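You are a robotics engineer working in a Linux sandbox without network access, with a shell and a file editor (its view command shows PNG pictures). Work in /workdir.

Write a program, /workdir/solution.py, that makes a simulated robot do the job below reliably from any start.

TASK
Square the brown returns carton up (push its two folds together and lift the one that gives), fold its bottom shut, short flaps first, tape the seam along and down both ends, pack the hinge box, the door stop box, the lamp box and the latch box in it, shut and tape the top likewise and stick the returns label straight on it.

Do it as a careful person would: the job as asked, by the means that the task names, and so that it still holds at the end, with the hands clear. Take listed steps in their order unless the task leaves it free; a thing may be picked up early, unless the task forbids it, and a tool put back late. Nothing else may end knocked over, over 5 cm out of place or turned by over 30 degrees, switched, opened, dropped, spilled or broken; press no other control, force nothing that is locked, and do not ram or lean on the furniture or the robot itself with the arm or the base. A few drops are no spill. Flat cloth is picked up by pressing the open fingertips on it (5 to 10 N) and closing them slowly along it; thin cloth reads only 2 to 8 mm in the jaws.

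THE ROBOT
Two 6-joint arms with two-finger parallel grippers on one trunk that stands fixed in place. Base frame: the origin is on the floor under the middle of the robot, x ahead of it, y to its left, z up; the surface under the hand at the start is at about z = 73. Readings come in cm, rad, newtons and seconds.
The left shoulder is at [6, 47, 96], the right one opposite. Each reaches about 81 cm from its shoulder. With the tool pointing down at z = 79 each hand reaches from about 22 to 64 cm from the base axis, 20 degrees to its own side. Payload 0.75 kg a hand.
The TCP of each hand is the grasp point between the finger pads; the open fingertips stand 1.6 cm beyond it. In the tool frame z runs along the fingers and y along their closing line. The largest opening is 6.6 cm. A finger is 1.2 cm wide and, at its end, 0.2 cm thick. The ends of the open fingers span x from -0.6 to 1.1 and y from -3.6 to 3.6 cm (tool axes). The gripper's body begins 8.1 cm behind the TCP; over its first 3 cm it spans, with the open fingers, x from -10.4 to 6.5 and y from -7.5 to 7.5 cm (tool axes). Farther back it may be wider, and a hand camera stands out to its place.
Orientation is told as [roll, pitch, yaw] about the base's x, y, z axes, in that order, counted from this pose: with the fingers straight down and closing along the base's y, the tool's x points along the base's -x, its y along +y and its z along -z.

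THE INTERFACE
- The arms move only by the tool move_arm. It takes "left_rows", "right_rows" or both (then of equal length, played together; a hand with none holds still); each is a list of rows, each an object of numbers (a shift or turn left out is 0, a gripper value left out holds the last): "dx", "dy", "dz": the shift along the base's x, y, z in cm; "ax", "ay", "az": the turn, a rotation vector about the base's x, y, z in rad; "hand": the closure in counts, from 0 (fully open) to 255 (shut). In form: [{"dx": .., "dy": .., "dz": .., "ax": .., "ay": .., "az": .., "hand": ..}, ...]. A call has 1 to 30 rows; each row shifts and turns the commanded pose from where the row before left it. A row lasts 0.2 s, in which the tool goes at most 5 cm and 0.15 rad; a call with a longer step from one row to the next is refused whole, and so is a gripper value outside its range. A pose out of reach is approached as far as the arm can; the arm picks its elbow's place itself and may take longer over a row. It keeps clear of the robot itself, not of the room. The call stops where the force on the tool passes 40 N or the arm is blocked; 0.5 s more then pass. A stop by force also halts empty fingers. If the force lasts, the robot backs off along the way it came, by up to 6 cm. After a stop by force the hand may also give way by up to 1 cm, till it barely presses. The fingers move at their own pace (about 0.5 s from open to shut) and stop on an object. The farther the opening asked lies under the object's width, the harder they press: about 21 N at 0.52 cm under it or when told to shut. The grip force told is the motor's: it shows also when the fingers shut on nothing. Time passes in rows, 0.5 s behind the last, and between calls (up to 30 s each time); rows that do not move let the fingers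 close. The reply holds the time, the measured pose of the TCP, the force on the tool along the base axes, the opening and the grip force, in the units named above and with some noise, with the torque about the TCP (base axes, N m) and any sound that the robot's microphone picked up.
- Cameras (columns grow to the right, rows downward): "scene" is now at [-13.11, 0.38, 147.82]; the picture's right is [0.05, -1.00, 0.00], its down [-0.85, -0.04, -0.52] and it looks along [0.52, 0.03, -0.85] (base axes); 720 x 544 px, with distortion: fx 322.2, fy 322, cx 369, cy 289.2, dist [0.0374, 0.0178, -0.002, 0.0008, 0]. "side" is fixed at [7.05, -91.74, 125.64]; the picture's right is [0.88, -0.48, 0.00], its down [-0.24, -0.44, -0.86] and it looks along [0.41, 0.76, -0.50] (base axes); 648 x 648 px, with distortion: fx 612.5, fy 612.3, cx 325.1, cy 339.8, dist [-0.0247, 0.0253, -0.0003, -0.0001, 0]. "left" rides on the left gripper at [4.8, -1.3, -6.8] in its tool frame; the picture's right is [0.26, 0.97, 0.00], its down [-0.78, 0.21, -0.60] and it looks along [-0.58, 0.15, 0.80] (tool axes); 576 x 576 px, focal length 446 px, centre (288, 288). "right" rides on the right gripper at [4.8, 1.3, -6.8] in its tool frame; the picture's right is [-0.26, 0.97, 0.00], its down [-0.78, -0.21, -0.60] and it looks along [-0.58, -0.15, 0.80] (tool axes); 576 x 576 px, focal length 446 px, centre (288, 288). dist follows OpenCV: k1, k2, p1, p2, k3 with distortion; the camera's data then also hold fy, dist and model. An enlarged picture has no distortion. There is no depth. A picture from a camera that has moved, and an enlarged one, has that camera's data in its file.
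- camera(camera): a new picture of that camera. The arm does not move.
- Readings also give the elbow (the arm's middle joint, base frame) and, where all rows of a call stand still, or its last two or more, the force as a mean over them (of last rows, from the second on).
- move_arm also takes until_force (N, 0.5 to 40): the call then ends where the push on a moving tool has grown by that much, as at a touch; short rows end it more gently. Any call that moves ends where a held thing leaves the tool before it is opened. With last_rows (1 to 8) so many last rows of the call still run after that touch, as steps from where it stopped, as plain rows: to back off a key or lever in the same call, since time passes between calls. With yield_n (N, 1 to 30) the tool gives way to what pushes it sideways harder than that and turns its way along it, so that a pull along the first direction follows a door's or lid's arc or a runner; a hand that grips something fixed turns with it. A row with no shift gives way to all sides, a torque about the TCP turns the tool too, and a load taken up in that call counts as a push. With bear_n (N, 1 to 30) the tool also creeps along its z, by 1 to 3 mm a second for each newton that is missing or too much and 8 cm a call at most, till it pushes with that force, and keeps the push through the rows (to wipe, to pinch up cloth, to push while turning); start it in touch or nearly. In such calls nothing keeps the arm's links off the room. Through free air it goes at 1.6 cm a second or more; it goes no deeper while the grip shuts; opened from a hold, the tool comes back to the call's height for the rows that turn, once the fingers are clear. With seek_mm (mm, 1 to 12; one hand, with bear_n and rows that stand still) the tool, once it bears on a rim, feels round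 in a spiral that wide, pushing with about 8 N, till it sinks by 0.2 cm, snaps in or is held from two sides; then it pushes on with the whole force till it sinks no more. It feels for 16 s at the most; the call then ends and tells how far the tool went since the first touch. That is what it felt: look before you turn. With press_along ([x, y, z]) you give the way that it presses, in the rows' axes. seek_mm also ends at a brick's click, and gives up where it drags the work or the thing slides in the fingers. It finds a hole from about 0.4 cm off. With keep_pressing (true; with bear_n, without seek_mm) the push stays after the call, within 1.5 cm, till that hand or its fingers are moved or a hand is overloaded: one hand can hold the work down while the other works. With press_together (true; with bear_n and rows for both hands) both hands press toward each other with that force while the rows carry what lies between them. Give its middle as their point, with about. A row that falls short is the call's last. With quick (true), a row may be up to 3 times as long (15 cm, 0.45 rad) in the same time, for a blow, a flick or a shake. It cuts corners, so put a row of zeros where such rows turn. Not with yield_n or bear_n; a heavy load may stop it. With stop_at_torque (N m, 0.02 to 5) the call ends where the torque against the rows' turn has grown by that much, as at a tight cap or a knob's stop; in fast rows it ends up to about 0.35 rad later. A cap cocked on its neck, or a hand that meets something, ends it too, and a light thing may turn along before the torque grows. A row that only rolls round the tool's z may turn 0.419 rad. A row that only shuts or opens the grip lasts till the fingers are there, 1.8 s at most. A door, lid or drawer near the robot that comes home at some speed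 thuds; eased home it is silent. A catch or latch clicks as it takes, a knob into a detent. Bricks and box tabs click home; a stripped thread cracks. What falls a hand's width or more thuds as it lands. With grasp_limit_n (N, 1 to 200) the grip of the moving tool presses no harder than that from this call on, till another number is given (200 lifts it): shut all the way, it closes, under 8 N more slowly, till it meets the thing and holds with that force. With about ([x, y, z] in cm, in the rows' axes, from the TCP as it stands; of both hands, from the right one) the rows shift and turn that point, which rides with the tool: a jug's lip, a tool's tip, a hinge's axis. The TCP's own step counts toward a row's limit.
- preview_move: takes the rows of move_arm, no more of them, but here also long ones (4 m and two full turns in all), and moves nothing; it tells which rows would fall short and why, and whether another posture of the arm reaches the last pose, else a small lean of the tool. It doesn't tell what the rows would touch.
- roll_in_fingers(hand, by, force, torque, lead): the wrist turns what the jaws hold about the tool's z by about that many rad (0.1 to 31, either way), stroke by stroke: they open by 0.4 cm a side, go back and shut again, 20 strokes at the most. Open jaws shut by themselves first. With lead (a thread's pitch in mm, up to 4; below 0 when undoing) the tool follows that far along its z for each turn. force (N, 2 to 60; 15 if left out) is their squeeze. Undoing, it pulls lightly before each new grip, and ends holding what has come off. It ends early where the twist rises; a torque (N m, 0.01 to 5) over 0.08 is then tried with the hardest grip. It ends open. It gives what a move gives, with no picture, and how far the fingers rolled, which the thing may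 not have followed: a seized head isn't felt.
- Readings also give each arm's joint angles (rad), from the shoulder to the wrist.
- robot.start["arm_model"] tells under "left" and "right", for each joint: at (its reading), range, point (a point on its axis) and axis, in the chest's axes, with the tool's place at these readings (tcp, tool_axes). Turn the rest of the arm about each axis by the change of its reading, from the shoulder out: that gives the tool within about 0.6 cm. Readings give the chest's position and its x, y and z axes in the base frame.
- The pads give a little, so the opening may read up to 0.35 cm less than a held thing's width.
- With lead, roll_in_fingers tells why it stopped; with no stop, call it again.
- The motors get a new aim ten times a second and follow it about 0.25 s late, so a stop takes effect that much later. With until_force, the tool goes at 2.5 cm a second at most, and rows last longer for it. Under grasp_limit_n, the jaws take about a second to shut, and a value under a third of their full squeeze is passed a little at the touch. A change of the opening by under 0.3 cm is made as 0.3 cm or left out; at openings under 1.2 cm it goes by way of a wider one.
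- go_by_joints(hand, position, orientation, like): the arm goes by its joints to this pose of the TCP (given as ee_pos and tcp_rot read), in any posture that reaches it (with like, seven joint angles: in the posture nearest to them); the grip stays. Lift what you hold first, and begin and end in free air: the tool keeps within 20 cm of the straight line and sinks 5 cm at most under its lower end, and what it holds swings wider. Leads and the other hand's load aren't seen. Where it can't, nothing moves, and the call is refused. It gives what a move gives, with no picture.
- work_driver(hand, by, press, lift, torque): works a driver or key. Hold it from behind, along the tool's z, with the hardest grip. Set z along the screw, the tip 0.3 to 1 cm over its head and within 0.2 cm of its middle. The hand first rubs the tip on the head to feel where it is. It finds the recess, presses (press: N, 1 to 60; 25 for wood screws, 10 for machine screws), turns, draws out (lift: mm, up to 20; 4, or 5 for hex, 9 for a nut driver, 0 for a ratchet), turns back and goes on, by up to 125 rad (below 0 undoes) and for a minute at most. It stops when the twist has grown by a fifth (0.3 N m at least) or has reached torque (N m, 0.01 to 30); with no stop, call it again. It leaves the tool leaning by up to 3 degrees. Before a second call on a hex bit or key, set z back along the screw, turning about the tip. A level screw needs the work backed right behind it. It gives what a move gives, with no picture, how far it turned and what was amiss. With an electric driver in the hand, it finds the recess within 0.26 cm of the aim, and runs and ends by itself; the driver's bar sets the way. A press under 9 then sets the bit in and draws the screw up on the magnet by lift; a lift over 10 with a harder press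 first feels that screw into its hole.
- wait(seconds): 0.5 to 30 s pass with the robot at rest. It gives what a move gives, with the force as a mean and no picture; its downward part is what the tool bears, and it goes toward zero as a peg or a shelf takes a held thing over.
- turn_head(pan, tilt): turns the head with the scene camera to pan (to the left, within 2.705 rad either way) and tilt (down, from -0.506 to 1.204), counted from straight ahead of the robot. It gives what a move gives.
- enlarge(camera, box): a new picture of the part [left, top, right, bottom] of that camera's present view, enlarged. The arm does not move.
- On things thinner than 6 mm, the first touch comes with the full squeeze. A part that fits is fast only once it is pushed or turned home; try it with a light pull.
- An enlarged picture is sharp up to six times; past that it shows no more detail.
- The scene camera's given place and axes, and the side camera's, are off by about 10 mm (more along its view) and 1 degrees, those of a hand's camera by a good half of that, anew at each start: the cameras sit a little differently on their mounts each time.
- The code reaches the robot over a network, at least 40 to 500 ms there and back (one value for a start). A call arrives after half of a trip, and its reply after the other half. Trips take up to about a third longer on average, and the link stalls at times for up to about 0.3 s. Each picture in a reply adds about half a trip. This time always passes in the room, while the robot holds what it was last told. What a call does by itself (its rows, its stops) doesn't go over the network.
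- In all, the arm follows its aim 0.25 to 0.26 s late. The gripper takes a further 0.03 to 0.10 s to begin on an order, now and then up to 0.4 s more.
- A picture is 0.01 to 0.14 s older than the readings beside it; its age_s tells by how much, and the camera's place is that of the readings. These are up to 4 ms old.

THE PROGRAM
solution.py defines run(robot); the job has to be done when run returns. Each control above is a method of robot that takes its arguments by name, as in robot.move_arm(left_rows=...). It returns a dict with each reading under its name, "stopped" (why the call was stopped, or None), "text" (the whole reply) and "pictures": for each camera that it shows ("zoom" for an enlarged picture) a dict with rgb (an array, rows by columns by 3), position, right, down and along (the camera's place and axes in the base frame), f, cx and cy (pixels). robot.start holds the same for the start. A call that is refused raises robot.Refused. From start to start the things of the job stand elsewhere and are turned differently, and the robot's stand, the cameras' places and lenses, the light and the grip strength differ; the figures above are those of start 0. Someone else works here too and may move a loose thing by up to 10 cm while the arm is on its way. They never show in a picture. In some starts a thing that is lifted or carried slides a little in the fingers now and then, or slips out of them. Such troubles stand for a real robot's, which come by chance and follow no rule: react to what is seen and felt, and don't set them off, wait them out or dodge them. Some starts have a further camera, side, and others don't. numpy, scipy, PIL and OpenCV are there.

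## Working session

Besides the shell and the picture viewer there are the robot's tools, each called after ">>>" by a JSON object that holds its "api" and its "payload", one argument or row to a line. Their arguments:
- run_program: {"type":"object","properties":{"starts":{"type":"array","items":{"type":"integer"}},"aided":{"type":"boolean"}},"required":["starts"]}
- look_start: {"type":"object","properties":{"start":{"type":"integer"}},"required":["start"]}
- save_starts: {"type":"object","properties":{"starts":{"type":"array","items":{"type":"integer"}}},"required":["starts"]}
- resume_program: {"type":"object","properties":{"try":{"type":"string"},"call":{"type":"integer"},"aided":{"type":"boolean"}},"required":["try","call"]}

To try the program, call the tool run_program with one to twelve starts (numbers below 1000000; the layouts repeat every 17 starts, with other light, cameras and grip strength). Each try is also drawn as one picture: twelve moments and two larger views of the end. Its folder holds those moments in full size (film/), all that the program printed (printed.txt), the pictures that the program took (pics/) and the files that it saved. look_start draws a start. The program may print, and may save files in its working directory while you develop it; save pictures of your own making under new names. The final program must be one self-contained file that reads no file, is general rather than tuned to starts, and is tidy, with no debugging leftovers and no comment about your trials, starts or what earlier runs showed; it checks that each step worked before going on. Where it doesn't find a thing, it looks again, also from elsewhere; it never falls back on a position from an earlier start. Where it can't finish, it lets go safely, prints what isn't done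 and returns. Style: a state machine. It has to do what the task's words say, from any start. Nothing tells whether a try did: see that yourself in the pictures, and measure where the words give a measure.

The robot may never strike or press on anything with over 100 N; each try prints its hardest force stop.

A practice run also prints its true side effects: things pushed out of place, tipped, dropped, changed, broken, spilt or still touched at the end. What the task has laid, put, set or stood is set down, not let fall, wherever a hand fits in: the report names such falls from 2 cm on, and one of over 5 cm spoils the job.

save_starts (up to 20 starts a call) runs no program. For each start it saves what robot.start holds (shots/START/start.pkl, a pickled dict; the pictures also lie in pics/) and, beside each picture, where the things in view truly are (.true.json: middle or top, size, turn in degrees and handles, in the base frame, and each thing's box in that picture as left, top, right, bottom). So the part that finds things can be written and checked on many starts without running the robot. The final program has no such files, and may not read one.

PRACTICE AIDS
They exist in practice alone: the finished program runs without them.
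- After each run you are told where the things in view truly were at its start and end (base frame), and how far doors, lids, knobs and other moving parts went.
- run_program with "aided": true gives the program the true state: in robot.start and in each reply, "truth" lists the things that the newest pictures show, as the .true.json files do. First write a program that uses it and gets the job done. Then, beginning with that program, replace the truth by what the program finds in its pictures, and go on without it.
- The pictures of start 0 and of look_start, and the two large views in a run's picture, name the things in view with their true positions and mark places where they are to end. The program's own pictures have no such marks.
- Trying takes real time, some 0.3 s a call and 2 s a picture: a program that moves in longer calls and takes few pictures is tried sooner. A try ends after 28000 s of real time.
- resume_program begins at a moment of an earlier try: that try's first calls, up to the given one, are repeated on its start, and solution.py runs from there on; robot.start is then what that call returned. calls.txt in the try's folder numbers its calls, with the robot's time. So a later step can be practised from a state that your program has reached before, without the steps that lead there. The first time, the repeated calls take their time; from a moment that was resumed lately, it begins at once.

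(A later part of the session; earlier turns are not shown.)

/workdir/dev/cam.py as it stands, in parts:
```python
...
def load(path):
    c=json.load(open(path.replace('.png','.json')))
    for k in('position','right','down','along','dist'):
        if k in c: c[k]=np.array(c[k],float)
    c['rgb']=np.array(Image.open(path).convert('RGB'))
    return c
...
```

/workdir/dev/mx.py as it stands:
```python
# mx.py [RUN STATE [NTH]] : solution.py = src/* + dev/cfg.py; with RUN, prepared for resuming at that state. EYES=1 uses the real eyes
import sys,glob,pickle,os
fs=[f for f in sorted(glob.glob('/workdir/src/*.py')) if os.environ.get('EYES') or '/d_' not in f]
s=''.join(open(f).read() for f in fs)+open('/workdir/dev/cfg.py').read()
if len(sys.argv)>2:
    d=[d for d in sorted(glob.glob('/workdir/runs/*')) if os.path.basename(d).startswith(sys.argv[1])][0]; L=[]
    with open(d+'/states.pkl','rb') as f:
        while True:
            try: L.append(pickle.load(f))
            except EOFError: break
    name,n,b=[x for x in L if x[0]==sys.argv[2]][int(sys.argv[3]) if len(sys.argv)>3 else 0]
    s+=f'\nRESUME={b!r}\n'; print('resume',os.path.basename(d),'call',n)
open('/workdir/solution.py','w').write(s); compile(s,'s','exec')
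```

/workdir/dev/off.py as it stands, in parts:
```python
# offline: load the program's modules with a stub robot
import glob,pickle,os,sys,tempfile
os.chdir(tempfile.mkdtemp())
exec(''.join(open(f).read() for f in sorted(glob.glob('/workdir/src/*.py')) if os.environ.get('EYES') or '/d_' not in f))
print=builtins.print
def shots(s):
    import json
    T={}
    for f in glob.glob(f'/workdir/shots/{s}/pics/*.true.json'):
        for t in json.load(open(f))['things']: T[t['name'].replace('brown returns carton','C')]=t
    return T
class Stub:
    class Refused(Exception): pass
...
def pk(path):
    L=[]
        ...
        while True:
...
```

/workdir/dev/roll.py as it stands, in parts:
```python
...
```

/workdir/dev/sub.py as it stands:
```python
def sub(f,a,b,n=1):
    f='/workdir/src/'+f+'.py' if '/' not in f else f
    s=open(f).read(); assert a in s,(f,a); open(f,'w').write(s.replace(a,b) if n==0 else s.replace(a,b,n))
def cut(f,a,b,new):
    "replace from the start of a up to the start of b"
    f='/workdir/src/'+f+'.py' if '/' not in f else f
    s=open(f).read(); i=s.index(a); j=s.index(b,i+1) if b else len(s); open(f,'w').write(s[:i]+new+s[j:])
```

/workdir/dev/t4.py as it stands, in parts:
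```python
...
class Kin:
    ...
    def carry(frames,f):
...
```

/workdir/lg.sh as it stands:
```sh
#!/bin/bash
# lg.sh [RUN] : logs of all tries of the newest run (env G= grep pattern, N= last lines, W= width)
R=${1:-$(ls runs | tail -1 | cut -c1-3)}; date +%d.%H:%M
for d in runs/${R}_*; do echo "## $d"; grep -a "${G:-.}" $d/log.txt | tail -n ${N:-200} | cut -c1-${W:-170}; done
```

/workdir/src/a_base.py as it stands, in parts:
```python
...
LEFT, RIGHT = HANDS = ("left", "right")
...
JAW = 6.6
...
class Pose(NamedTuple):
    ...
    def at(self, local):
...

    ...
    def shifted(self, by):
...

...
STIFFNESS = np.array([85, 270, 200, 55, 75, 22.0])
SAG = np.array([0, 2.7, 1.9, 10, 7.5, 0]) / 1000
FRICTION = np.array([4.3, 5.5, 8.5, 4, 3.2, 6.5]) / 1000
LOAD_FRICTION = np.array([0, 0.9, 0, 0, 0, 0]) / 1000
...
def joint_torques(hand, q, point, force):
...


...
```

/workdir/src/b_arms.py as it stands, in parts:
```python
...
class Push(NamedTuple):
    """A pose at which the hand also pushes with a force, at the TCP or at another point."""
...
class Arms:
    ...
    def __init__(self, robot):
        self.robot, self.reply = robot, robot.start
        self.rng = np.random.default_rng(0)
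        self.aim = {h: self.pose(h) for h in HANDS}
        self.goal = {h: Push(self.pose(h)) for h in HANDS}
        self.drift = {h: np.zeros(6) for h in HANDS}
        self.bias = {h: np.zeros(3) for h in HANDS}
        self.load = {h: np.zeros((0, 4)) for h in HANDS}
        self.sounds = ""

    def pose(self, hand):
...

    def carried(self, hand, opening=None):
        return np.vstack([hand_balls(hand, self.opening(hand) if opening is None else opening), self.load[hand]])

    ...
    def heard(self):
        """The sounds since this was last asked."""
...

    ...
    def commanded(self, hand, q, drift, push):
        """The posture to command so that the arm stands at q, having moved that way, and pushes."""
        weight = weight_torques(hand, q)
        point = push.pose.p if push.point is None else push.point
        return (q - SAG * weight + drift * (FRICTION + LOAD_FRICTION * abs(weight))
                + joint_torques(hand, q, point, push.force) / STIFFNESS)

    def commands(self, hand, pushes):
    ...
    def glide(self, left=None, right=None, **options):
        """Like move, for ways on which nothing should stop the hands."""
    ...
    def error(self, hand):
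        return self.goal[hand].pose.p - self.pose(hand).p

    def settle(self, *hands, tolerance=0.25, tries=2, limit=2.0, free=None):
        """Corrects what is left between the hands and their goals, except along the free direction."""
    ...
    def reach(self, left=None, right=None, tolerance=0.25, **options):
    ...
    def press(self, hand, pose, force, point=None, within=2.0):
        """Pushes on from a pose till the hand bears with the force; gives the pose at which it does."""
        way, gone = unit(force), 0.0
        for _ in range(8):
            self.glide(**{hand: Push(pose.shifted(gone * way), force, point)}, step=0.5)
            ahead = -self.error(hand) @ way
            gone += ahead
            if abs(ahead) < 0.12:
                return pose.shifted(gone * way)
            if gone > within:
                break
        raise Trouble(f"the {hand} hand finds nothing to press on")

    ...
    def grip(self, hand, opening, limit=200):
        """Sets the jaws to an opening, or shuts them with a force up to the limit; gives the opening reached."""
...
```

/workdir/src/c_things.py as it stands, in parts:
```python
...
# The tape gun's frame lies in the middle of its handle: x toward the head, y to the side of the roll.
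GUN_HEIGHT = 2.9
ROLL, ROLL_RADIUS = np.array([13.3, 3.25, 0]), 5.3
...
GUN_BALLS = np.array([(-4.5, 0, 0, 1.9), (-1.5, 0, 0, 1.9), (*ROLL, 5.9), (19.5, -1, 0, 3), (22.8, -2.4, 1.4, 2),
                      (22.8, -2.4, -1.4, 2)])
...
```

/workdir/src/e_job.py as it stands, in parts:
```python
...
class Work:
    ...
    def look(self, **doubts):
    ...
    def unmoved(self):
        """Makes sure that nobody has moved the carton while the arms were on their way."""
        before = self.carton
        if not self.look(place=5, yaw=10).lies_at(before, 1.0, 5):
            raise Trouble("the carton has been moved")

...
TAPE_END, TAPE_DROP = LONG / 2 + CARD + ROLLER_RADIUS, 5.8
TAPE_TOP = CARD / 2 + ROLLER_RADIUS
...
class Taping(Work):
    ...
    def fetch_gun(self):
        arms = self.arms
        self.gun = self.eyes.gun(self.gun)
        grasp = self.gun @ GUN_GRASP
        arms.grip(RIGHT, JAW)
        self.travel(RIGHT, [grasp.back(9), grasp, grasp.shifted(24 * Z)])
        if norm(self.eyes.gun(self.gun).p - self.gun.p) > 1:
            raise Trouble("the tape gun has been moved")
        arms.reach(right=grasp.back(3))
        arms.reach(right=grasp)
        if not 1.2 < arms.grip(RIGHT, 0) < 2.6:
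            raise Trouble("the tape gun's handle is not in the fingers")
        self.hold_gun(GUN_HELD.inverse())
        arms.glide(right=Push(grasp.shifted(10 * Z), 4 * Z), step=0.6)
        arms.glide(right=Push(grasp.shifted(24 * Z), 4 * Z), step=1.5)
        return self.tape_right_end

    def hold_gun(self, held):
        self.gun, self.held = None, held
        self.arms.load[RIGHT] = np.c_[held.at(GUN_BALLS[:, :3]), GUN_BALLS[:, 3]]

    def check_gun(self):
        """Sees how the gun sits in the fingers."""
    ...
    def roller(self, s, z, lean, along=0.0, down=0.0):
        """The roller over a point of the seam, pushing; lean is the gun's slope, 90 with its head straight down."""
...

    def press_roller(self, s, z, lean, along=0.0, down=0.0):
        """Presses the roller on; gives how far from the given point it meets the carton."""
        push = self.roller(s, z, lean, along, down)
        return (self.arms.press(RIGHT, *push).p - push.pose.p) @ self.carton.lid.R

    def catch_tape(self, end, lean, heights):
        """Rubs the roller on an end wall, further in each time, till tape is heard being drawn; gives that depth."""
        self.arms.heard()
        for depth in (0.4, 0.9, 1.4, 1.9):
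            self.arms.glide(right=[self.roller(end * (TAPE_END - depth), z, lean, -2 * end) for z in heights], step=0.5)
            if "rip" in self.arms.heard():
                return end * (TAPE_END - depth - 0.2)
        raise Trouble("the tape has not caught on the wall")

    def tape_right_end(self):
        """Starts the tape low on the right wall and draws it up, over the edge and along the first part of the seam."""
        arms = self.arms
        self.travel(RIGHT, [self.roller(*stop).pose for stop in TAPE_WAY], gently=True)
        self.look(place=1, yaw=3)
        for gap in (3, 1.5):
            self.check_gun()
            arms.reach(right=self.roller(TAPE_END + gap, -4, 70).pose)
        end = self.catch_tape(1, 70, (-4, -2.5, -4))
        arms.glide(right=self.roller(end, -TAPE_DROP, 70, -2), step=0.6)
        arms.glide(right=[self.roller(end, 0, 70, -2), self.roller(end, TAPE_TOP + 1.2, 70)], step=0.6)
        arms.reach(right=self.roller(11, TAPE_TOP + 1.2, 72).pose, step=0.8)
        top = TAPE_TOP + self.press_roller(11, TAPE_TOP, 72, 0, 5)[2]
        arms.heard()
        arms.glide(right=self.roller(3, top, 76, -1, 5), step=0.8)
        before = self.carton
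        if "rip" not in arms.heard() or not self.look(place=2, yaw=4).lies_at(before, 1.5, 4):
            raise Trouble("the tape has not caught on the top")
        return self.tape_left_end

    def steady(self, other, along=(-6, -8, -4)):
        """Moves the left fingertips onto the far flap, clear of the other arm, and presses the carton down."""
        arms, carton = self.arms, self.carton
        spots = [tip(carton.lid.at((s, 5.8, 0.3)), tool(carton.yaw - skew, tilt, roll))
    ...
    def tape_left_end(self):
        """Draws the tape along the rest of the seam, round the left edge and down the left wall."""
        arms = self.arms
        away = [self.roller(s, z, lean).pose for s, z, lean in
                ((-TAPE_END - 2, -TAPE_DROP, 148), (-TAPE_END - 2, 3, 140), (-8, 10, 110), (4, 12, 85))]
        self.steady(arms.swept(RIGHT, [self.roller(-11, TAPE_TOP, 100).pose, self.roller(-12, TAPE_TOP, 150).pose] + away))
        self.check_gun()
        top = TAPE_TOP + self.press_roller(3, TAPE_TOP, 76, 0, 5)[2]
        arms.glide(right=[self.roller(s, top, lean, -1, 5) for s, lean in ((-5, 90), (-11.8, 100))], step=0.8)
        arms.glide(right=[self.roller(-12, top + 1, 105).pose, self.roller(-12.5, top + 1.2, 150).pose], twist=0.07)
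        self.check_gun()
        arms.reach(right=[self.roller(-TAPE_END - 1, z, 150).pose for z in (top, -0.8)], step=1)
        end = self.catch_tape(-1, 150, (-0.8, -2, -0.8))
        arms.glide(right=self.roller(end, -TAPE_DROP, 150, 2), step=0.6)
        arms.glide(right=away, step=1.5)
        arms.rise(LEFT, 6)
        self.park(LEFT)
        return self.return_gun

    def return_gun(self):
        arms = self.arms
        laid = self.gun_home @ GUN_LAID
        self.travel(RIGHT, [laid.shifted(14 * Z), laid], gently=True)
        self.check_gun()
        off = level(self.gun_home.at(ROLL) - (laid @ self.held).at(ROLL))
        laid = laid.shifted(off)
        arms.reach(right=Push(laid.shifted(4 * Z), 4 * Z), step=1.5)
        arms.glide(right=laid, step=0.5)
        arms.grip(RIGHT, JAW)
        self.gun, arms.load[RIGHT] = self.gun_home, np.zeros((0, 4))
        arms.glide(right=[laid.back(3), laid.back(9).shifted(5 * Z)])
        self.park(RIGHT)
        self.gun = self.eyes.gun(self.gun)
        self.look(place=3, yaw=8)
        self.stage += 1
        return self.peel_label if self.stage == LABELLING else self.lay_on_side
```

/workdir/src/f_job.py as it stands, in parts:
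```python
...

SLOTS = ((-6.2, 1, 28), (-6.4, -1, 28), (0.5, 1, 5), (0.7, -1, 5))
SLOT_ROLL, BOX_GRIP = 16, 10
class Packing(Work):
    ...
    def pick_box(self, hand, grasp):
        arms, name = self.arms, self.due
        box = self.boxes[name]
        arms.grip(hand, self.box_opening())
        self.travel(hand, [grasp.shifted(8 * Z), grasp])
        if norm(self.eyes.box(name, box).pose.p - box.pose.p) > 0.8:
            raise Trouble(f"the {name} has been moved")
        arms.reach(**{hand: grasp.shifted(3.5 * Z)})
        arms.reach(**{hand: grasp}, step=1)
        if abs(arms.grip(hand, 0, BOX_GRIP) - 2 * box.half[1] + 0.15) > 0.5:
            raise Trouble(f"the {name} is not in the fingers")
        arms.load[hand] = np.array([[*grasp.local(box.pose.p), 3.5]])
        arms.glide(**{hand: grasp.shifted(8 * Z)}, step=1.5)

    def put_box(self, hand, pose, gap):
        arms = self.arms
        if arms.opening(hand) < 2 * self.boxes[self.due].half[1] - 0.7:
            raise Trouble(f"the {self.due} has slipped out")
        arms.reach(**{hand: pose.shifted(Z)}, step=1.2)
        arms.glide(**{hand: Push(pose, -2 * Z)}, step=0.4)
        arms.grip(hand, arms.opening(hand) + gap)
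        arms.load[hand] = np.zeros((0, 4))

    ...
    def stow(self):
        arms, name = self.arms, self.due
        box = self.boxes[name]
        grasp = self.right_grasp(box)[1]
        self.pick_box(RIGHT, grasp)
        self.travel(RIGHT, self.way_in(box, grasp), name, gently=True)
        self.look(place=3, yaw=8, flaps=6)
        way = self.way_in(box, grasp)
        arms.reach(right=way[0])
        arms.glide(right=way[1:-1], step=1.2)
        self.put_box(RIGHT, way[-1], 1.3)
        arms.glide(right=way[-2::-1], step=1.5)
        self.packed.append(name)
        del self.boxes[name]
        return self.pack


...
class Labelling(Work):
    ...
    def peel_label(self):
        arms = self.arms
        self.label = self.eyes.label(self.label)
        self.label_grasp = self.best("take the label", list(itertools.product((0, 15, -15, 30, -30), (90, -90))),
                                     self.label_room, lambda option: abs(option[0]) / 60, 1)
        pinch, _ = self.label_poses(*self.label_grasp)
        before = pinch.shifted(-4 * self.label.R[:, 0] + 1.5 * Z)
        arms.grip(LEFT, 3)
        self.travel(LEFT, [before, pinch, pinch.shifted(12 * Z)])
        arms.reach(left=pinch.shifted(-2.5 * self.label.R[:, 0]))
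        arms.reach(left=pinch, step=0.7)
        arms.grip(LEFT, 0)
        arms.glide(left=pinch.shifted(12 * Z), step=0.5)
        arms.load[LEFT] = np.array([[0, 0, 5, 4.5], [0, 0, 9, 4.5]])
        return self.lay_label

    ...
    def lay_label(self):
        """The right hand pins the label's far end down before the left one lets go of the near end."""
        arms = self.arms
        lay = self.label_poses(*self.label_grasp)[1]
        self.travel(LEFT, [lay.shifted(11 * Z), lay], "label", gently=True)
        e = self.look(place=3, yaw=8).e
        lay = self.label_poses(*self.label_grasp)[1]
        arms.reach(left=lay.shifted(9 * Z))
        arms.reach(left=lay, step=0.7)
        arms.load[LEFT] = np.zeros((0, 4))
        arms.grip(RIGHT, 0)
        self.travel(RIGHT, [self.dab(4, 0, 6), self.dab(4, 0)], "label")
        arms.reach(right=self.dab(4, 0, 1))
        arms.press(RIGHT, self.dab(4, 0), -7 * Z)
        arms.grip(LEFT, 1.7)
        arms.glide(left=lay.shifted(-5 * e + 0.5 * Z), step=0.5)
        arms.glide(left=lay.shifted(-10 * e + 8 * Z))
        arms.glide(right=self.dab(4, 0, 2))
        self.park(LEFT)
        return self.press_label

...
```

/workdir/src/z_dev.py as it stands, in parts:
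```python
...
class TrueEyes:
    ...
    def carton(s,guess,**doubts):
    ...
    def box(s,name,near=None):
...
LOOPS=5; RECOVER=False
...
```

```bash
cd /workdir && cat > /tmp/p.py <<'EOF'
exec(open('/workdir/dev/sub.py').read())
sub('b_arms','''        self.load = {h: np.zeros((0, 4)) for h in HANDS}
''','''        self.load = {h: np.zeros((0, 4)) for h in HANDS}
        self.weight = {h: (np.zeros(3), 0.0) for h in HANDS}
''')
sub('b_arms','''        point = push.pose.p if push.point is None else push.point
        return (q - SAG * weight + drift * (FRICTION + LOAD_FRICTION * abs(weight))
                + joint_torques(hand, q, point, push.force) / STIFFNESS)
''','''        middle, load = self.weight[hand]
        torques = (joint_torques(hand, q, push.pose.p if push.point is None else push.point, push.force)
                   + joint_torques(hand, q, push.pose.at(middle), load * Z))
        return q - SAG * weight + drift * (FRICTION + LOAD_FRICTION * abs(weight)) + torques / STIFFNESS
''')
sub('b_arms','''        return self.goal[hand].pose.p - self.pose(hand).p
''','''        """How far the TCP, or the point that pushes, still has to go."""
        pose, _, point = self.goal[hand]
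        local = np.zeros(3) if point is None else pose.local(point)
        return pose.at(local) - self.pose(hand).at(local)

    def steer(self, hand, across):
        """Makes up, from the next move on, for what the hand is off in one direction."""
        self.bias[hand] = self.bias[hand] + 0.7 * np.clip(self.error(hand) @ across, -0.8, 0.8) * across
''')
sub('b_arms','''Push(pose.shifted(gone * way), force, point)}''','''Push(pose.shifted(gone * way), force, None if point is None else point + gone * way)}''')
sub('b_arms','''    def carried(self''','''    def carry(self, hand, balls=(), middle=np.zeros(3), weight=0.0):
        """Notes the balls round what a hand holds, and its weight."""
        self.load[hand], self.weight[hand] = np.reshape(balls, (-1, 4)), (middle, weight)

    def carried(self''')
sub('e_job','''        self.arms.load[RIGHT] = np.c_[held.at(GUN_BALLS[:, :3]), GUN_BALLS[:, 3]]''','''        self.arms.carry(RIGHT, np.c_[held.at(GUN_BALLS[:, :3]), GUN_BALLS[:, 3]], held.at(GUN_MIDDLE), GUN_WEIGHT)''')
sub('c_things','GUN_HEIGHT = 2.9','GUN_HEIGHT, GUN_WEIGHT, GUN_MIDDLE = 2.9, 4.0, np.array([11.5, 1.8, 0])')
sub('e_job','''        arms.glide(right=Push(grasp.shifted(10 * Z), 4 * Z), step=0.6)
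        arms.glide(right=Push(grasp.shifted(24 * Z), 4 * Z), step=1.5)''','''        arms.glide(right=grasp.shifted(10 * Z), step=0.6)
        arms.glide(right=grasp.shifted(24 * Z), step=1.5)''')
sub('e_job','''        arms.reach(right=Push(laid.shifted(4 * Z), 4 * Z), step=1.5)
        arms.glide(right=laid, step=0.5)
        arms.grip(RIGHT, JAW)
        self.gun, arms.load[RIGHT] = self.gun_home, np.zeros((0, 4))''','''        arms.reach(right=laid.shifted(4 * Z), step=1.5)
        arms.glide(right=Push(laid, -GUN_WEIGHT * Z), step=0.5)
        arms.carry(RIGHT)
        arms.grip(RIGHT, JAW)
        self.gun = self.gun_home''')
sub('f_job','arms.load[hand] = np.array([[*grasp.local(box.pose.p), 3.5]])','arms.carry(hand, [*grasp.local(box.pose.p), 3.5])')
sub('f_job','arms.load[hand] = np.zeros((0, 4))','arms.carry(hand)')
sub('f_job','arms.load[LEFT] = np.array([[0, 0, 5, 4.5], [0, 0, 9, 4.5]])','arms.carry(LEFT, [(0, 0, 5, 4.5), (0, 0, 9, 4.5)])')
sub('f_job','arms.load[LEFT] = np.zeros((0, 4))','arms.carry(LEFT)')
cut('e_job','    def press_roller(','    def catch_tape(','''    def roll_along(self, *stops):
        """Presses the roller on the seam at the first stop and rolls through the others, steering back at each."""
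        arms, (s, lean) = self.arms, stops[0]
        push = self.roller(s, TAPE_TOP, lean, 0, 5)
        top = TAPE_TOP + arms.press(RIGHT, *push).p[2] - push.pose.p[2]
        arms.heard()
        for s, lean in stops[1:]:
            arms.steer(RIGHT, self.carton.m)
            arms.glide(right=self.roller(s, top, lean, -1, 5), step=0.8)
            self.check_gun()
        return top

''')
cut('e_job','        for gap in (3, 1.5):','        before = self.carton\n        if "rip" not in','''        for gap in (3, 1.5):
            self.check_gun()
            arms.reach(right=self.roller(TAPE_END + gap, -4, 70))
        end = self.catch_tape(1, 70, (-4, -2.5, -4))
        arms.glide(right=self.roller(end, -TAPE_DROP, 70, -2), step=0.6)
        arms.glide(right=[self.roller(end, 0, 70, -2), self.roller(end, TAPE_TOP + 1.2, 70)], step=0.6)
        arms.reach(right=self.roller(11, TAPE_TOP + 1.2, 72), step=0.8)
        self.roll_along((11, 72), (7, 74), (3, 76))
''')
cut('e_job','''        self.check_gun()
        top = TAPE_TOP + self.press_roller(3''','        end = self.catch_tape(-1','''        self.look(place=2, yaw=4)
        self.check_gun()
        top = self.roll_along((3, 76), (-2, 84), (-7, 92), (-11.8, 100))
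        arms.glide(right=[self.roller(-12, top + 1, 105), self.roller(-12.5, top + 1.2, 150)], twist=0.07)
        self.check_gun()
        arms.reach(right=[self.roller(-TAPE_END - 1, z, 150) for z in (top, -0.8)], step=1)
''')
EOF
python3 /tmp/p.py; cat > dev/cfg.py <<'EOF'
STOP=lambda n,j:n=='pack'
TRACE=('lay_on_side',); FILM={}; CAM='side'
def _h(j): j.arms.weight=getattr(j.arms,'weight',None) or {h: (np.zeros(3), 0.0) for h in HANDS}
HOOK={'fetch_gun':_h}
EOF
python3 dev/mx.py 081 fetch_gun
```

```text
resume 081_start14 call 200
```

>>> {"api": "resume_program", "payload": {
  "try": "081_start14",
  "call": 200,
  "aided": true
}}

```text
start 14: the program ran to its end; ended at 419 s after 114 calls; force stops 0; side effects: none; picture: runs/082_start14/film.png
truly, at the start (base frame, cm): brown returns carton middle [42.0, -11.8, 73.2], turned -90.0 degrees; hinge box middle [32.9, 24.1, 74.9], turned -95.0 degrees; brown returns carton inside top [37.5, -11.8, 81.8], turned -90.0 degrees; door stop box middle [31.9, 13.9, 75.4], turned -95.0 degrees; lamp box middle [40.7, 23.3, 76.3], turned -95.0 degrees; latch box middle [39.9, 13.1, 75.1], turned -95.0 degrees; returns label middle [51.9, 15.7, 80.5], turned -90.0 degrees; brown returns carton left bottom flap middle [33.0, -8.3, 73.9], turned to 0.0 degrees (shut 90.0, open 0.0); brown returns carton front bottom flap middle [32.6, -11.8, 73.2], turned to 0.0 degrees (shut 90.0, open 0.0); brown returns carton left wall middle [42.0, -8.3, 73.9], turned to 2.0 degrees (shut 90.0, open 0.0); brown returns carton back bottom flap middle [32.6, -28.8, 74.2], turned to 0.0 degrees (shut 90.0, open 0.0); brown returns carton back wall middle [42.0, -28.8, 74.2], turned to 178.0 degrees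 (shut 90.0, open 0.0); brown returns carton left top flap middle [51.0, -8.3, 73.9], turned to 0.0 degrees (shut 90.0, open 0.0); brown returns carton front top flap middle [51.4, -11.8, 73.2], turned to 0.0 degrees (shut 90.0, open 0.0); brown returns carton right bottom flap middle [33.0, -32.3, 73.5], turned to -0.0 degrees (shut 90.0, open 0.0); spares tray middle [36.4, 18.5, 73.6], turned -95.0 degrees
truly, at the end (base frame, cm): brown returns carton middle [43.4, -23.5, 78.2], turned -59.0 degrees; hinge box middle [32.9, 24.1, 74.9], turned -95.0 degrees; brown returns carton inside top [36.0, -28.0, 73.8], turned -59.0 degrees; door stop box middle [31.9, 13.9, 75.4], turned -95.0 degrees; lamp box middle [40.7, 23.3, 76.3], turned -95.0 degrees; latch box middle [39.9, 13.1, 75.1], turned -95.0 degrees; returns label middle [51.9, 15.7, 80.5], turned -90.0 degrees; brown returns carton back top flap middle [28.9, -32.3, 87.6], turned to 5.1 degrees (shut 90.0, open 0.0); brown returns carton right top flap middle [42.2, -38.4, 87.2], turned to 0.6 degrees (shut 90.0, open 0.0); brown returns carton back wall middle [28.5, -32.5, 78.2], turned to 90.3 degrees (shut 90.0, open 0.0); blue tape gun middle [43.2, -56.0, 75.9], turned 9.0 degrees; brown returns carton right wall middle [42.3, -38.4, 78.2], turned to 89.7 degrees (shut 90.0, open 0.0); brown returns carton right bottom flap middle [40.0, -34.7, 73.6], turned to 89.9 degrees (shut 90.0, open 0.0); brown returns carton back bottom flap middle [32.2, -30.3, 73.2], turned to 90.2 degrees (shut 90.0, open 0.0); brown returns carton front top flap middle [43.9, -23.2, 87.6], turned to -8.0 degrees (shut 90.0, open 0.0); brown returns carton left top flap middle [29.6, -17.5, 87.2], turned to -1.3 degrees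 (shut 90.0, open 0.0)
truly, parts that move: brown returns carton left bottom flap turns from 90 (shut) to 0 (open) degrees: 0 at the start, 0 to 90 on the way, 89.9 at the end; brown returns carton front bottom flap turns from 90 (shut) to 0 (open) degrees: 0 at the start, 0 to 90.3 on the way, 90.2 at the end; brown returns carton left wall turns from 90 (shut) to 0 (open) degrees: 2 at the start, 2 to 92.1 on the way, 89.7 at the end; brown returns carton back bottom flap turns from 90 (shut) to 0 (open) degrees: 0 at the start, 0 to 90.3 on the way, 90.2 at the end; brown returns carton back wall turns from 90 (shut) to 0 (open) degrees: 178 at the start, 87.9 to 178 on the way, 90.3 at the end; brown returns carton left top flap turns from 90 (shut) to 0 (open) degrees: 0 at the start, -1.4 to 0 on the way, -1.3 at the end; brown returns carton front top flap turns from 90 (shut) to 0 (open) degrees: 0 at the start, -11.4 to 1.6 on the way, -8 at the end; brown returns carton right bottom flap turns from 90 (shut) to 0 (open) degrees: -0 at the start, -0 to 90 on the way, 89.9 at the end
```

```bash
cd /workdir && ./lg.sh; python3 dev/roll.py 082
```

```text
30.04:14
## runs/082_start14
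== fetch_gun n=200 t=240.4
== tape_right_end n=213 t=256.3
    carton n=216 (36.1,-22.1) yaw -59 roll -0 th 89.8 N90 F90 L90 R90 | 2 6 -1 1 up 0.1
   ! 222 270.3 ['heard: rip']
   ! 224 275.2 ['heard: rip']
   ! 226 277.5 ['heard: rip']
   ! 228 280.1 ['heard: rip']
   ! 230 282.0 ['heard: rip']
    carton n=232 (36.3,-22.0) yaw -58 roll -0 th 89.7 N90 F90 L90 R90 | 0 6 -1 1 up 0.1
== tape_left_end n=232 t=282.0
    carton n=240 (36.3,-22.0) yaw -58 roll -0 th 89.7 N90 F90 L90 R90 | 0 6 -1 1 up 0.1
   ! 243 295.9 ['heard: rip, rip']
   ! 245 298.6 ['heard: rip']
   ! 247 301.2 ['heard: rip']
   ! 253 309.8 ['heard: rip, rip']
   ! 254 312.2 ['heard: rip']
   ! 255 318.8 ['heard: snap']
== return_gun n=259 t=326.2
    carton n=270 (36.5,-21.8) yaw -58 roll -0 th 89.7 N90 F90 L90 R90 | -1 6 -1 1 up 0.1
== lay_on_side n=270 t=345.8
    carton n=271 (36.5,-21.8) yaw -58 roll -0 th 89.7 N90 F90 L90 R90 | -1 6 -1 1 up 0.1
   n=272 t=347.9 r p[ 27.  -53.9 101.1] err[ 0.  -0.1 -0.1] P[0. 0. 0.] F[ 0.4  0.7 -3.2] w0.0
   n=273 t=349.8 r p[ 30.  -41.7  94. ] err[-0.1 -0.   0. ] P[0. 0. 0.] F[ 1.4 -0.8  2.9] w0.0
   n=274 t=351.5 r p[ 22.3 -26.9  88.1] err[-0.  0.  0.] P[0. 0. 0.] F[1.5 1.9 3.1] w0.0
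   n=275 t=352.6 r p[ 20.2 -20.6  89.3] err[0.  0.1 0.1] P[0. 0. 0.] F[ 0.3 -2.4  2.2] w0.0
    carton n=276 (36.5,-21.8) yaw -58 roll -0 th 89.7 N90 F90 L90 R90 | -1 6 -1 1 up 0.1
   n=277 t=357.5 r p[ 32.4 -10.5  89.2] err[0.2 0.  0.1] P[0. 0. 0.] F[-2.8 -6.1  0.9] w0.0
   n=278 t=358.5 r p[ 30.1 -10.7  92.8] err[ 0.1 -0.  -0.2] P[0. 0. 0.] F[ 0.9  3.1 -3. ] w0.0
   n=279 t=360.2 r p[ 30.9 -15.3  96.6] err[-0.   0.  -0.1] P[0. 0. 0.] F[ 2.3  6.  -0.4] w0.0
   n=280 t=361.8 r p[ 36.1 -40.   99.3] err[ 0. -0. -0.] P[0. 0. 0.] F[6.1 2.6 1.2] w0.0
   n=281 t=363.4 r p[ 27.  -53.9 101. ] err[-0.  -0.1 -0. ] P[0. 0. 0.] F[ 4.7 -0.8  2.6] w0.0
== lay_on_side n=281 t=363.4
    carton n=282 (42.3,-15.5) yaw -93 roll -0 th 89.7 N90 F90 L90 R90 | -1 6 -1 1 up 0.1
   n=283 t=364.7 l p[ 26.7  50.1 100.8] err[ 0.3 -0.1  0.2] P[0. 0. 0.] F[ 2.1 -0.5  1.3] w4.0
   n=284 t=366.9 l p[54.6 34.9 97.3] err[ 0.1 -0.1  0. ] P[0. 0. 0.] F[-6.4  1.9  1. ] w4.0
   n=285 t=369.0 l p[38.6  1.6 86.4] err[ 0.1  0.  -0.1] P[0. 0. 0.] F[-4.5  3.3  3.5] w4.0
   n=286 t=370.0 r p[ 26.9 -54.  101. ] err[ 0.1 -0.   0. ] P[0. 0. 0.] F[ 2.1 -2.5  1.3] w4.0
   n=287 t=371.9 r p[ 42.6 -62.1  95.8] err[ 0.1 -0.1  0.1] P[0. 0. 0.] F[ 0.7 -1.9  2.8] w4.0
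   n=288 t=373.7 r p[ 50.8 -48.   88.4] err[ 0.  -0.1  0. ] P[0. 0. 0.] F[ 0.7 -1.2  2.8] w4.0
   n=289 t=375.5 r p[ 36.5 -32.1  86.3] err[ 0.1 -0.   0. ] P[0. 0. 0.] F[ 1.3 -0.5  1.7] w4.0
    carton n=290 (42.4,-15.5) yaw -94 roll -0 th 89.7 N90 F90 L90 R90 | -1 6 -1 1 up 0.1
   n=291 t=376.6 l p[38.6 -0.5 86.3] err[-0. -0.  0.] P[0. 0. 0.] F[-4.2  4.5  3.4] w4.0
   n=291 t=376.6 r p[ 36.7 -30.   86.3] err[0.1 0.  0.1] P[0. 0. 0.] F[ 3.2 -0.8 -1.8] w4.0
   n=292 t=378.7 l p[39.4 -1.7 86.2] err[-0.7  1.2  0.2] P[0. 0. 0.] F[-6.5 12.7  5. ] w3.98
   n=292 t=378.7 r p[ 37.3 -29.1  86.3] err[-0.5 -0.9  0.1] P[0. 0. 0.] F[ 0.5 -8.1 -3.7] w4.0
   n=293 t=384.7 l p[47.3 -1.7 90.8] err[-7.9 -0.  -4.7] P[0. 0. 0.] F[-8.8 13.8  1.4] w3.99
   n=293 t=384.7 r p[ 44.  -29.2  92.1] err[-6.7  0.1 -5.9] P[0. 0. 0.] F[-6.2 -8.   0.8] w3.99
   n=294 t=387.5 l p[47.6 -1.7 85.7] err[-0.3  0.   5.1] P[0. 0. 0.] F[-7.2 12.7  7.4] w4.0
   n=294 t=387.5 r p[ 44.1 -29.2  86.5] err[-0.   0.   5.7] P[0. 0. 0.] F[-6.7 -9.   3.5] w4.0
   n=295 t=388.4 l p[46.1  0.2 87.2] err[ 1.6  2.  -1.1] P[0. 0. 0.] F[ 8.2 -4.8 -4.2] w4.0
   n=295 t=388.4 r p[ 43.6 -31.5  87.5] err[ 0.2 -1.7 -0.6] P[0. 0. 0.] F[ 1.3  0.7 -5.4] w4.0
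   n=296 t=390.6 l p[ 60.5  36.6 102.9] err[ 0.   0.1 -0.1] P[0. 0. 0.] F[ 6.6 -2.6 -1. ] w4.0
   n=297 t=392.7 l p[ 27.   50.  101.1] err[ 0.   0.  -0.1] P[0. 0. 0.] F[ 4.4 -1.   3.3] w4.0
   n=298 t=394.5 r p[ 57.3 -47.7  94.9] err[-0.   0.  -0.1] P[0. 0. 0.] F[ 6.1 -2.2 -2.6] w4.0
   n=299 t=396.3 r p[ 45.9 -62.6 100.1] err[ 0.  0. -0.] P[0. 0. 0.] F[ 5.8 -2.  -0.7] w4.0
   n=300 t=398.1 r p[ 27. -54. 101.] err[ 0.  0. -0.] P[0. 0. 0.] F[ 4.8 -0.3  2.4] w4.0
== set_upright n=300 t=398.1
    carton n=301 (45.1,-15.2) yaw -91 roll 90 th 90.3 N6 F-1 L-1 R1 | 90 90 90 90 up -0.0
    carton n=306 (45.2,-15.3) yaw -91 roll 90 th 90.3 N6 F-1 L-1 R1 | 90 90 90 90 up -0.0
    carton n=314 (36.0,-28.0) yaw -59 roll 0 th 90.3 N5 F-8 L-1 R1 | 90 90 90 90 up 0.0
== pack n=314 t=419.4
216 roller [17.3 -0.6 -1. ] axis [-2.  -1.1] lean 69 in hand [11.2  3.8 14. ] [-0. -2.  2.]
217 roller [17.3 -0.6 -1. ] axis [-2.  -1.1] lean 69 in hand [11.2  3.8 14. ] [-0. -2.  2.]
219 roller [16.7 -0.2 -3.9] axis [ 2.4 -1. ] lean 70 in hand [11.4  3.8 13.9] [-2. -2.  1.]
229 roller [ 6.5 -0.1  1.6] axis [-2.5  1.1] lean 73 in hand [11.4  4.1 14. ] [-1. -1.  3.]
231 roller [ 2.7 -0.4  1.6] axis [ 1.6 -0.1] lean 76 in hand [11.6  4.1 13.8] [-2. -1.  2.]
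232 roller [ 2.7 -0.4  1.6] axis [ 1.6 -0.1] lean 76 in hand [11.6  4.1 13.8] [-2. -1.  2.]
240 roller [ 2.7 -0.5  1.6] axis [ 1.6 -0.2] lean 76 in hand [11.6  4.1 13.8] [-2. -1.  2.]
241 roller [ 2.7 -0.5  1.6] axis [ 1.6 -0.2] lean 76 in hand [11.6  4.1 13.8] [-2. -1.  2.]
244 roller [-2.7 -0.6  1.6] axis [-0.3  0.1] lean 82 in hand [11.8  4.4 13.7] [-2. -0.  3.]
246 roller [-6.9 -0.3  1.5] axis [-1.3 -0.3] lean 93 in hand [11.9  4.1 13.8] [-1.  0.  3.]
248 roller [-12.2  -0.8   1.5] axis [ 1.3 -0.2] lean 100 in hand [12.1  4.2 13.7] [-2.  0.  3.]
250 roller [-12.4  -0.7   2.6] axis [0.2 0.7] lean 150 in hand [12.2  4.2 13.9] [-2.  1.  2.]
262 roller [42.9 -1.6 -4.2] axis [ 6.1 56.4] lean 157 in hand [11.8  4.  14.2] [ 0. -1.  3.]
269 roller [ 42.6  -1.3 -15.7] axis [-0.2 57.3] lean -180 in hand [-26.   -4.8  30. ] [-60.   7. 161.]
270 roller [ 42.6  -1.3 -15.7] axis [-0.2 57.3] lean -180 in hand [-26.   -4.8  30. ] [-60.   7. 161.]
```

```bash
cd /workdir && cat > dev/cfg.py <<'EOF'
STOP=None
TRACE=(); FILM={}; CAM='side'; LOOPS=12
EOF
python3 dev/mx.py 082 pack
```

```text
resume 082_start14 call 314
```

>>> {"api": "resume_program", "payload": {
  "try": "082_start14",
  "call": 314,
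  "aided": true
}}

```text
start 14: the program ran to its end; ended at 636 s after 167 calls; force stops 1, the hardest at 60 N; side effects: returns lamp is still touched; returns latch is still touched; picture: runs/083_start14/film.png
truly, at the start (base frame, cm): brown returns carton middle [42.0, -11.8, 73.2], turned -90.0 degrees; hinge box middle [32.9, 24.1, 74.9], turned -95.0 degrees; brown returns carton inside top [37.5, -11.8, 81.8], turned -90.0 degrees; door stop box middle [31.9, 13.9, 75.4], turned -95.0 degrees; lamp box middle [40.7, 23.3, 76.3], turned -95.0 degrees; latch box middle [39.9, 13.1, 75.1], turned -95.0 degrees; returns label middle [51.9, 15.7, 80.5], turned -90.0 degrees; brown returns carton left bottom flap middle [33.0, -8.3, 73.9], turned to 0.0 degrees (shut 90.0, open 0.0); brown returns carton front bottom flap middle [32.6, -11.8, 73.2], turned to 0.0 degrees (shut 90.0, open 0.0); brown returns carton left wall middle [42.0, -8.3, 73.9], turned to 2.0 degrees (shut 90.0, open 0.0); brown returns carton back bottom flap middle [32.6, -28.8, 74.2], turned to 0.0 degrees (shut 90.0, open 0.0); brown returns carton back wall middle [42.0, -28.8, 74.2], turned to 178.0 degrees (shut 90.0, open 0.0); brown returns carton left top flap middle [51.0, -8.3, 73.9], turned to 0.0 degrees (shut 90.0, open 0.0); brown returns carton front top flap middle [51.4, -11.8, 73.2], turned to 0.0 degrees (shut 90.0, open 0.0); brown returns carton right bottom flap middle [33.0, -32.3, 73.5], turned to -0.0 degrees (shut 90.0, open 0.0); spares tray middle [36.4, 18.5, 73.6], turned -95.0 degrees
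truly, at the end (base frame, cm): brown returns carton middle [43.9, -23.2, 78.2], turned -59.0 degrees; hinge box middle [36.1, -21.1, 75.2], turned -62.0 degrees; brown returns carton inside top [36.4, -27.6, 73.8], turned -59.0 degrees; door stop box middle [30.5, -23.9, 75.7], turned -57.0 degrees; lamp box middle [38.9, -26.6, 76.2], turned -61.0 degrees; latch box middle [35.9, -28.6, 81.0], turned 119.0 degrees; returns label middle [51.9, 15.7, 80.5], turned -90.0 degrees; brown returns carton back wall middle [29.0, -32.2, 78.2], turned to 90.3 degrees (shut 90.0, open 0.0); brown returns carton back bottom flap middle [32.7, -29.9, 73.2], turned to 90.1 degrees (shut 90.0, open 0.0); brown returns carton front bottom flap middle [40.2, -25.4, 73.2], turned to 90.0 degrees (shut 90.0, open 0.0); brown returns carton back top flap middle [29.3, -32.0, 87.6], turned to 5.1 degrees (shut 90.0, open 0.0); brown returns carton right bottom flap middle [40.5, -34.4, 73.6], turned to 89.9 degrees (shut 90.0, open 0.0); brown returns carton left bottom flap middle [32.4, -20.9, 73.6], turned to 89.8 degrees (shut 90.0, open 0.0); brown returns carton right wall middle [42.7, -38.1, 78.2], turned to 89.7 degrees (shut 90.0, open 0.0); brown returns carton front top flap middle [44.4, -22.8, 87.6], turned to -8.1 degrees (shut 90.0, open 0.0); brown returns carton right top flap middle [42.7, -38.1, 87.2], turned to 0.6 degrees (shut 90.0, open 0.0)
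truly, parts that move: brown returns carton left bottom flap turns from 90 (shut) to 0 (open) degrees: 0 at the start, 0 to 90 on the way, 89.8 at the end; brown returns carton front bottom flap turns from 90 (shut) to 0 (open) degrees: 0 at the start, 0 to 90.3 on the way, 90 at the end; brown returns carton left wall turns from 90 (shut) to 0 (open) degrees: 2 at the start, 2 to 89.8 on the way, 89.7 at the end; brown returns carton back bottom flap turns from 90 (shut) to 0 (open) degrees: 0 at the start, 0 to 90.3 on the way, 90.1 at the end; brown returns carton back wall turns from 90 (shut) to 0 (open) degrees: 178 at the start, 90.2 to 178 on the way, 90.3 at the end; brown returns carton left top flap turns from 90 (shut) to 0 (open) degrees: 0 at the start, -1.4 to 0 on the way, -1.3 at the end; brown returns carton front top flap turns from 90 (shut) to 0 (open) degrees: 0 at the start, -11.4 to 1.6 on the way, -8.1 at the end; brown returns carton right bottom flap turns from 90 (shut) to 0 (open) degrees: -0 at the start, -0 to 90 on the way, 89.9 at the end
```

```bash
cd /workdir && ./lg.sh
```

```text
30.05:04
## runs/083_start14
== pack n=314 t=419.4
    carton n=316 (36.0,-28.0) yaw -59 roll 0 th 90.3 N5 F-8 L-1 R1 | 90 90 90 90 up 0.0
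== hand_over n=317 t=419.4
== pack n=334 t=442.4
    carton n=335 (36.0,-28.0) yaw -59 roll 0 th 90.3 N5 F-8 L-1 R1 | 90 90 90 90 up 0.0
== stow n=336 t=442.4
    carton n=352 (36.0,-28.0) yaw -59 roll -0 th 90.3 N5 F-8 L-1 R1 | 90 90 90 90 up 0.0
== pack n=361 t=478.1
    carton n=362 (35.9,-28.0) yaw -59 roll -0 th 90.3 N5 F-8 L-1 R1 | 90 90 90 90 up 0.0
== hand_over n=363 t=478.1
== pack n=376 t=498.1
    carton n=377 (35.9,-28.0) yaw -59 roll -0 th 90.3 N5 F-8 L-1 R1 | 90 90 90 90 up 0.0
== stow n=378 t=498.1
    carton n=391 (35.9,-28.0) yaw -59 roll -0 th 90.3 N5 F-8 L-1 R1 | 90 90 90 90 up 0.0
== pack n=397 t=529.8
    carton n=398 (36.4,-27.7) yaw -59 roll 0 th 90.3 N5 F-8 L-1 R1 | 90 90 90 90 up 0.0
== hand_over n=399 t=529.8
== pack n=415 t=553.5
    carton n=416 (36.4,-27.7) yaw -59 roll 0 th 90.3 N5 F-8 L-1 R1 | 90 90 90 90 up 0.0
== stow n=417 t=553.5
    carton n=432 (36.4,-27.7) yaw -59 roll 0 th 90.3 N5 F-8 L-1 R1 | 90 90 90 90 up 0.0
== pack n=438 t=582.3
    carton n=439 (36.4,-27.7) yaw -59 roll 0 th 90.3 N5 F-8 L-1 R1 | 90 90 90 90 up 0.0
== hand_over n=440 t=582.3
== pack n=457 t=609.3
    carton n=458 (36.4,-27.7) yaw -59 roll 0 th 90.3 N5 F-8 L-1 R1 | 90 90 90 90 up 0.0
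== stow n=459 t=609.3
    carton n=474 (36.4,-27.7) yaw -59 roll 0 th 90.3 N5 F-8 L-1 R1 | 90 90 90 90 up 0.0
   ! 479 635.6 ['stopped in row 4 (right hand): the force on the tool passed its limit at 60 N (the readings are from after the stop); the commanded pose is now the measu
FAILED     ~~~~~~~~~~^^^^^^^^^^^^^^^^^^^^^^^^^^^^^^^^^^^^^
  File "solution.py", line 504, in reach
    self.glide(left, right, **options)
    ~~~~~~~~~~^^^^^^^^^^^^^^^^^^^^^^^^
  File "solution.py", line 479, in glide
    raise Trouble(f"a move ended early: {stop}")
<run_path>.Trouble: a move ended early: stopped in row 4 (right hand): the force on the tool passed its limit at 60 N (the readings are from after the stop); the commande
   n=481 t=635.6 l p[ 26.8  50.  100.9] err[0.2 0.  0.1] P[0. 0. 0.] F[0.8 0.2 0.2] w5.54
   n=481 t=635.6 r p[ 36.2 -28.8  81.1] err[0. 0. 0.] P[0. 0. 0.] F[-1.7 -1.2  6.8] w3.54
```

```bash
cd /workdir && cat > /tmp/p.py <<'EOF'
exec(open('/workdir/dev/sub.py').read())
sub('f_job','SLOTS = ((-6.2, 1, 28), (-6.4, -1, 28), (0.5, 1, 5), (0.7, -1, 5))','SLOTS = ((0.7, 1, 5), (-6.6, 1, 28), (-6.6, -1, 28), (0.7, -1, 5))')
sub('f_job','''        arms.reach(**{hand: pose.shifted(Z)}, step=1.2)
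''','''        arms.glide(**{hand: pose.shifted(Z)}, step=1.2, until_force=22)
        arms.settle(hand)
''')
sub('f_job','''        arms.glide(right=way[1:-1], step=1.2)
        self.put_box''','''        arms.glide(right=way[1:-1], step=1.2, until_force=22)
        self.put_box''')
EOF
python3 /tmp/p.py; python3 dev/mx.py 082 pack
```

```text
resume 082_start14 call 314
```

>>> {"api": "resume_program", "payload": {
  "try": "082_start14",
  "call": 314,
  "aided": true
}}

```text
start 14: the program ran to its end; ended at 581 s after 124 calls; force stops 0; side effects: returns lamp is still touched; picture: runs/084_start14/film.png
truly, at the start (base frame, cm): brown returns carton middle [42.0, -11.8, 73.2], turned -90.0 degrees; hinge box middle [32.9, 24.1, 74.9], turned -95.0 degrees; brown returns carton inside top [37.5, -11.8, 81.8], turned -90.0 degrees; door stop box middle [31.9, 13.9, 75.4], turned -95.0 degrees; lamp box middle [40.7, 23.3, 76.3], turned -95.0 degrees; latch box middle [39.9, 13.1, 75.1], turned -95.0 degrees; returns label middle [51.9, 15.7, 80.5], turned -90.0 degrees; brown returns carton left bottom flap middle [33.0, -8.3, 73.9], turned to 0.0 degrees (shut 90.0, open 0.0); brown returns carton front bottom flap middle [32.6, -11.8, 73.2], turned to 0.0 degrees (shut 90.0, open 0.0); brown returns carton left wall middle [42.0, -8.3, 73.9], turned to 2.0 degrees (shut 90.0, open 0.0); brown returns carton back bottom flap middle [32.6, -28.8, 74.2], turned to 0.0 degrees (shut 90.0, open 0.0); brown returns carton back wall middle [42.0, -28.8, 74.2], turned to 178.0 degrees (shut 90.0, open 0.0); brown returns carton left top flap middle [51.0, -8.3, 73.9], turned to 0.0 degrees (shut 90.0, open 0.0); brown returns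 carton front top flap middle [51.4, -11.8, 73.2], turned to 0.0 degrees (shut 90.0, open 0.0); brown returns carton right bottom flap middle [33.0, -32.3, 73.5], turned to -0.0 degrees (shut 90.0, open 0.0); spares tray middle [36.4, 18.5, 73.6], turned -95.0 degrees
truly, at the end (base frame, cm): brown returns carton middle [43.4, -23.5, 78.2], turned -59.0 degrees; hinge box middle [39.0, -26.8, 75.1], turned -61.0 degrees; brown returns carton inside top [35.9, -28.0, 73.8], turned -59.0 degrees; lamp box middle [53.4, 1.1, 104.4], turned -76.0 degrees; latch box middle [39.9, 13.1, 75.1], turned -95.0 degrees; returns label middle [51.9, 15.7, 80.5], turned -90.0 degrees; brown returns carton front top flap middle [43.9, -23.2, 87.6], turned to -8.0 degrees (shut 90.0, open 0.0); label feeder middle [54.5, 15.7, 76.7], turned -90.0 degrees; brown returns carton left top flap middle [29.6, -17.5, 87.2], turned to -1.3 degrees (shut 90.0, open 0.0); carton leaflet middle [74.0, -19.3, 86.3], turned -90.0 degrees; brown returns carton left wall middle [29.6, -17.6, 78.2], turned to 89.7 degrees (shut 90.0, open 0.0); spares tray middle [36.4, 18.5, 73.6], turned -95.0 degrees; brown returns carton front bottom flap middle [39.7, -25.7, 73.2], turned to 90.2 degrees (shut 90.0, open 0.0); brown returns carton left bottom flap middle [31.9, -21.3, 73.6], turned to 89.9 degrees (shut 90.0, open 0.0); brown returns carton right top flap middle [42.2, -38.4, 87.2], turned to 0.6 degrees (shut 90.0, open 0.0); brown returns carton back top flap middle [28.9, -32.3, 87.6], turned to 5.1 degrees (shut 90.0, open 0.0)
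truly, parts that move: brown returns carton left bottom flap turns from 90 (shut) to 0 (open) degrees: 0 at the start, 0 to 89.9 on the way, 89.9 at the end; brown returns carton front bottom flap turns from 90 (shut) to 0 (open) degrees: 0 at the start, 0 to 90.2 on the way, 90.2 at the end; brown returns carton left wall turns from 90 (shut) to 0 (open) degrees: 2 at the start, 2 to 89.7 on the way, 89.7 at the end; brown returns carton back bottom flap turns from 90 (shut) to 0 (open) degrees: 0 at the start, 0 to 90.2 on the way, 90.2 at the end; brown returns carton back wall turns from 90 (shut) to 0 (open) degrees: 178 at the start, 90.3 to 178 on the way, 90.3 at the end; brown returns carton left top flap turns from 90 (shut) to 0 (open) degrees: 0 at the start, -1.3 to 0 on the way, -1.3 at the end; brown returns carton front top flap turns from 90 (shut) to 0 (open) degrees: 0 at the start, -8 to 0 on the way, -8 at the end; brown returns carton right bottom flap turns from 90 (shut) to 0 (open) degrees: -0 at the start, -0 to 89.9 on the way, 89.9 at the end
```

```bash
cd /workdir && ./lg.sh | uniq -f2 | tail -n +14
```

```text
== stow n=379 t=503.7
    carton n=394 (35.9,-28.0) yaw -59 roll -0 th 90.3 N5 F-8 L-1 R1 | 90 90 90 90 up 0.0
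== pack n=402 t=540.2
    carton n=403 (35.9,-28.0) yaw -59 roll -0 th 90.3 N5 F-8 L-1 R1 | 90 90 90 90 up 0.0
== hand_over n=404 t=540.2
== pack n=420 t=565.2
    carton n=421 (35.9,-28.0) yaw -59 roll -0 th 90.3 N5 F-8 L-1 R1 | 90 90 90 90 up 0.0
== stow n=422 t=565.2
FAILED     ~~~~~~~~~~^^^^^^^^^
  File "solution.py", line 572, in swing
    stop = self.call("go_by_joints", hand=hand, position=aim.p.tolist(), like=np.insert(command, 2, 0).tolist(),
                     orientation=Rotation.from_matrix(aim.R @ DOWN).as_euler("xyz").tolist())
  File "solution.py", line 402, in call
    raise Trouble(f"{name} was refused: {refusal}")
<run_path>.Trouble: go_by_joints was refused: it found no way there; nothing moved
   n=438 t=581.3 l p[ 26.8  50.  100.9] err[0.2 0.  0.1] P[0. 0. 0.] F[ 2.1 -0.6  0.7] w6.31
   n=438 t=581.3 r p[ 51.8   0.9 104.9] err[  6.  -10.3   3.6] P[0. 0. 0.] F[ 7.5  7.7 -1.6] w4.3
```

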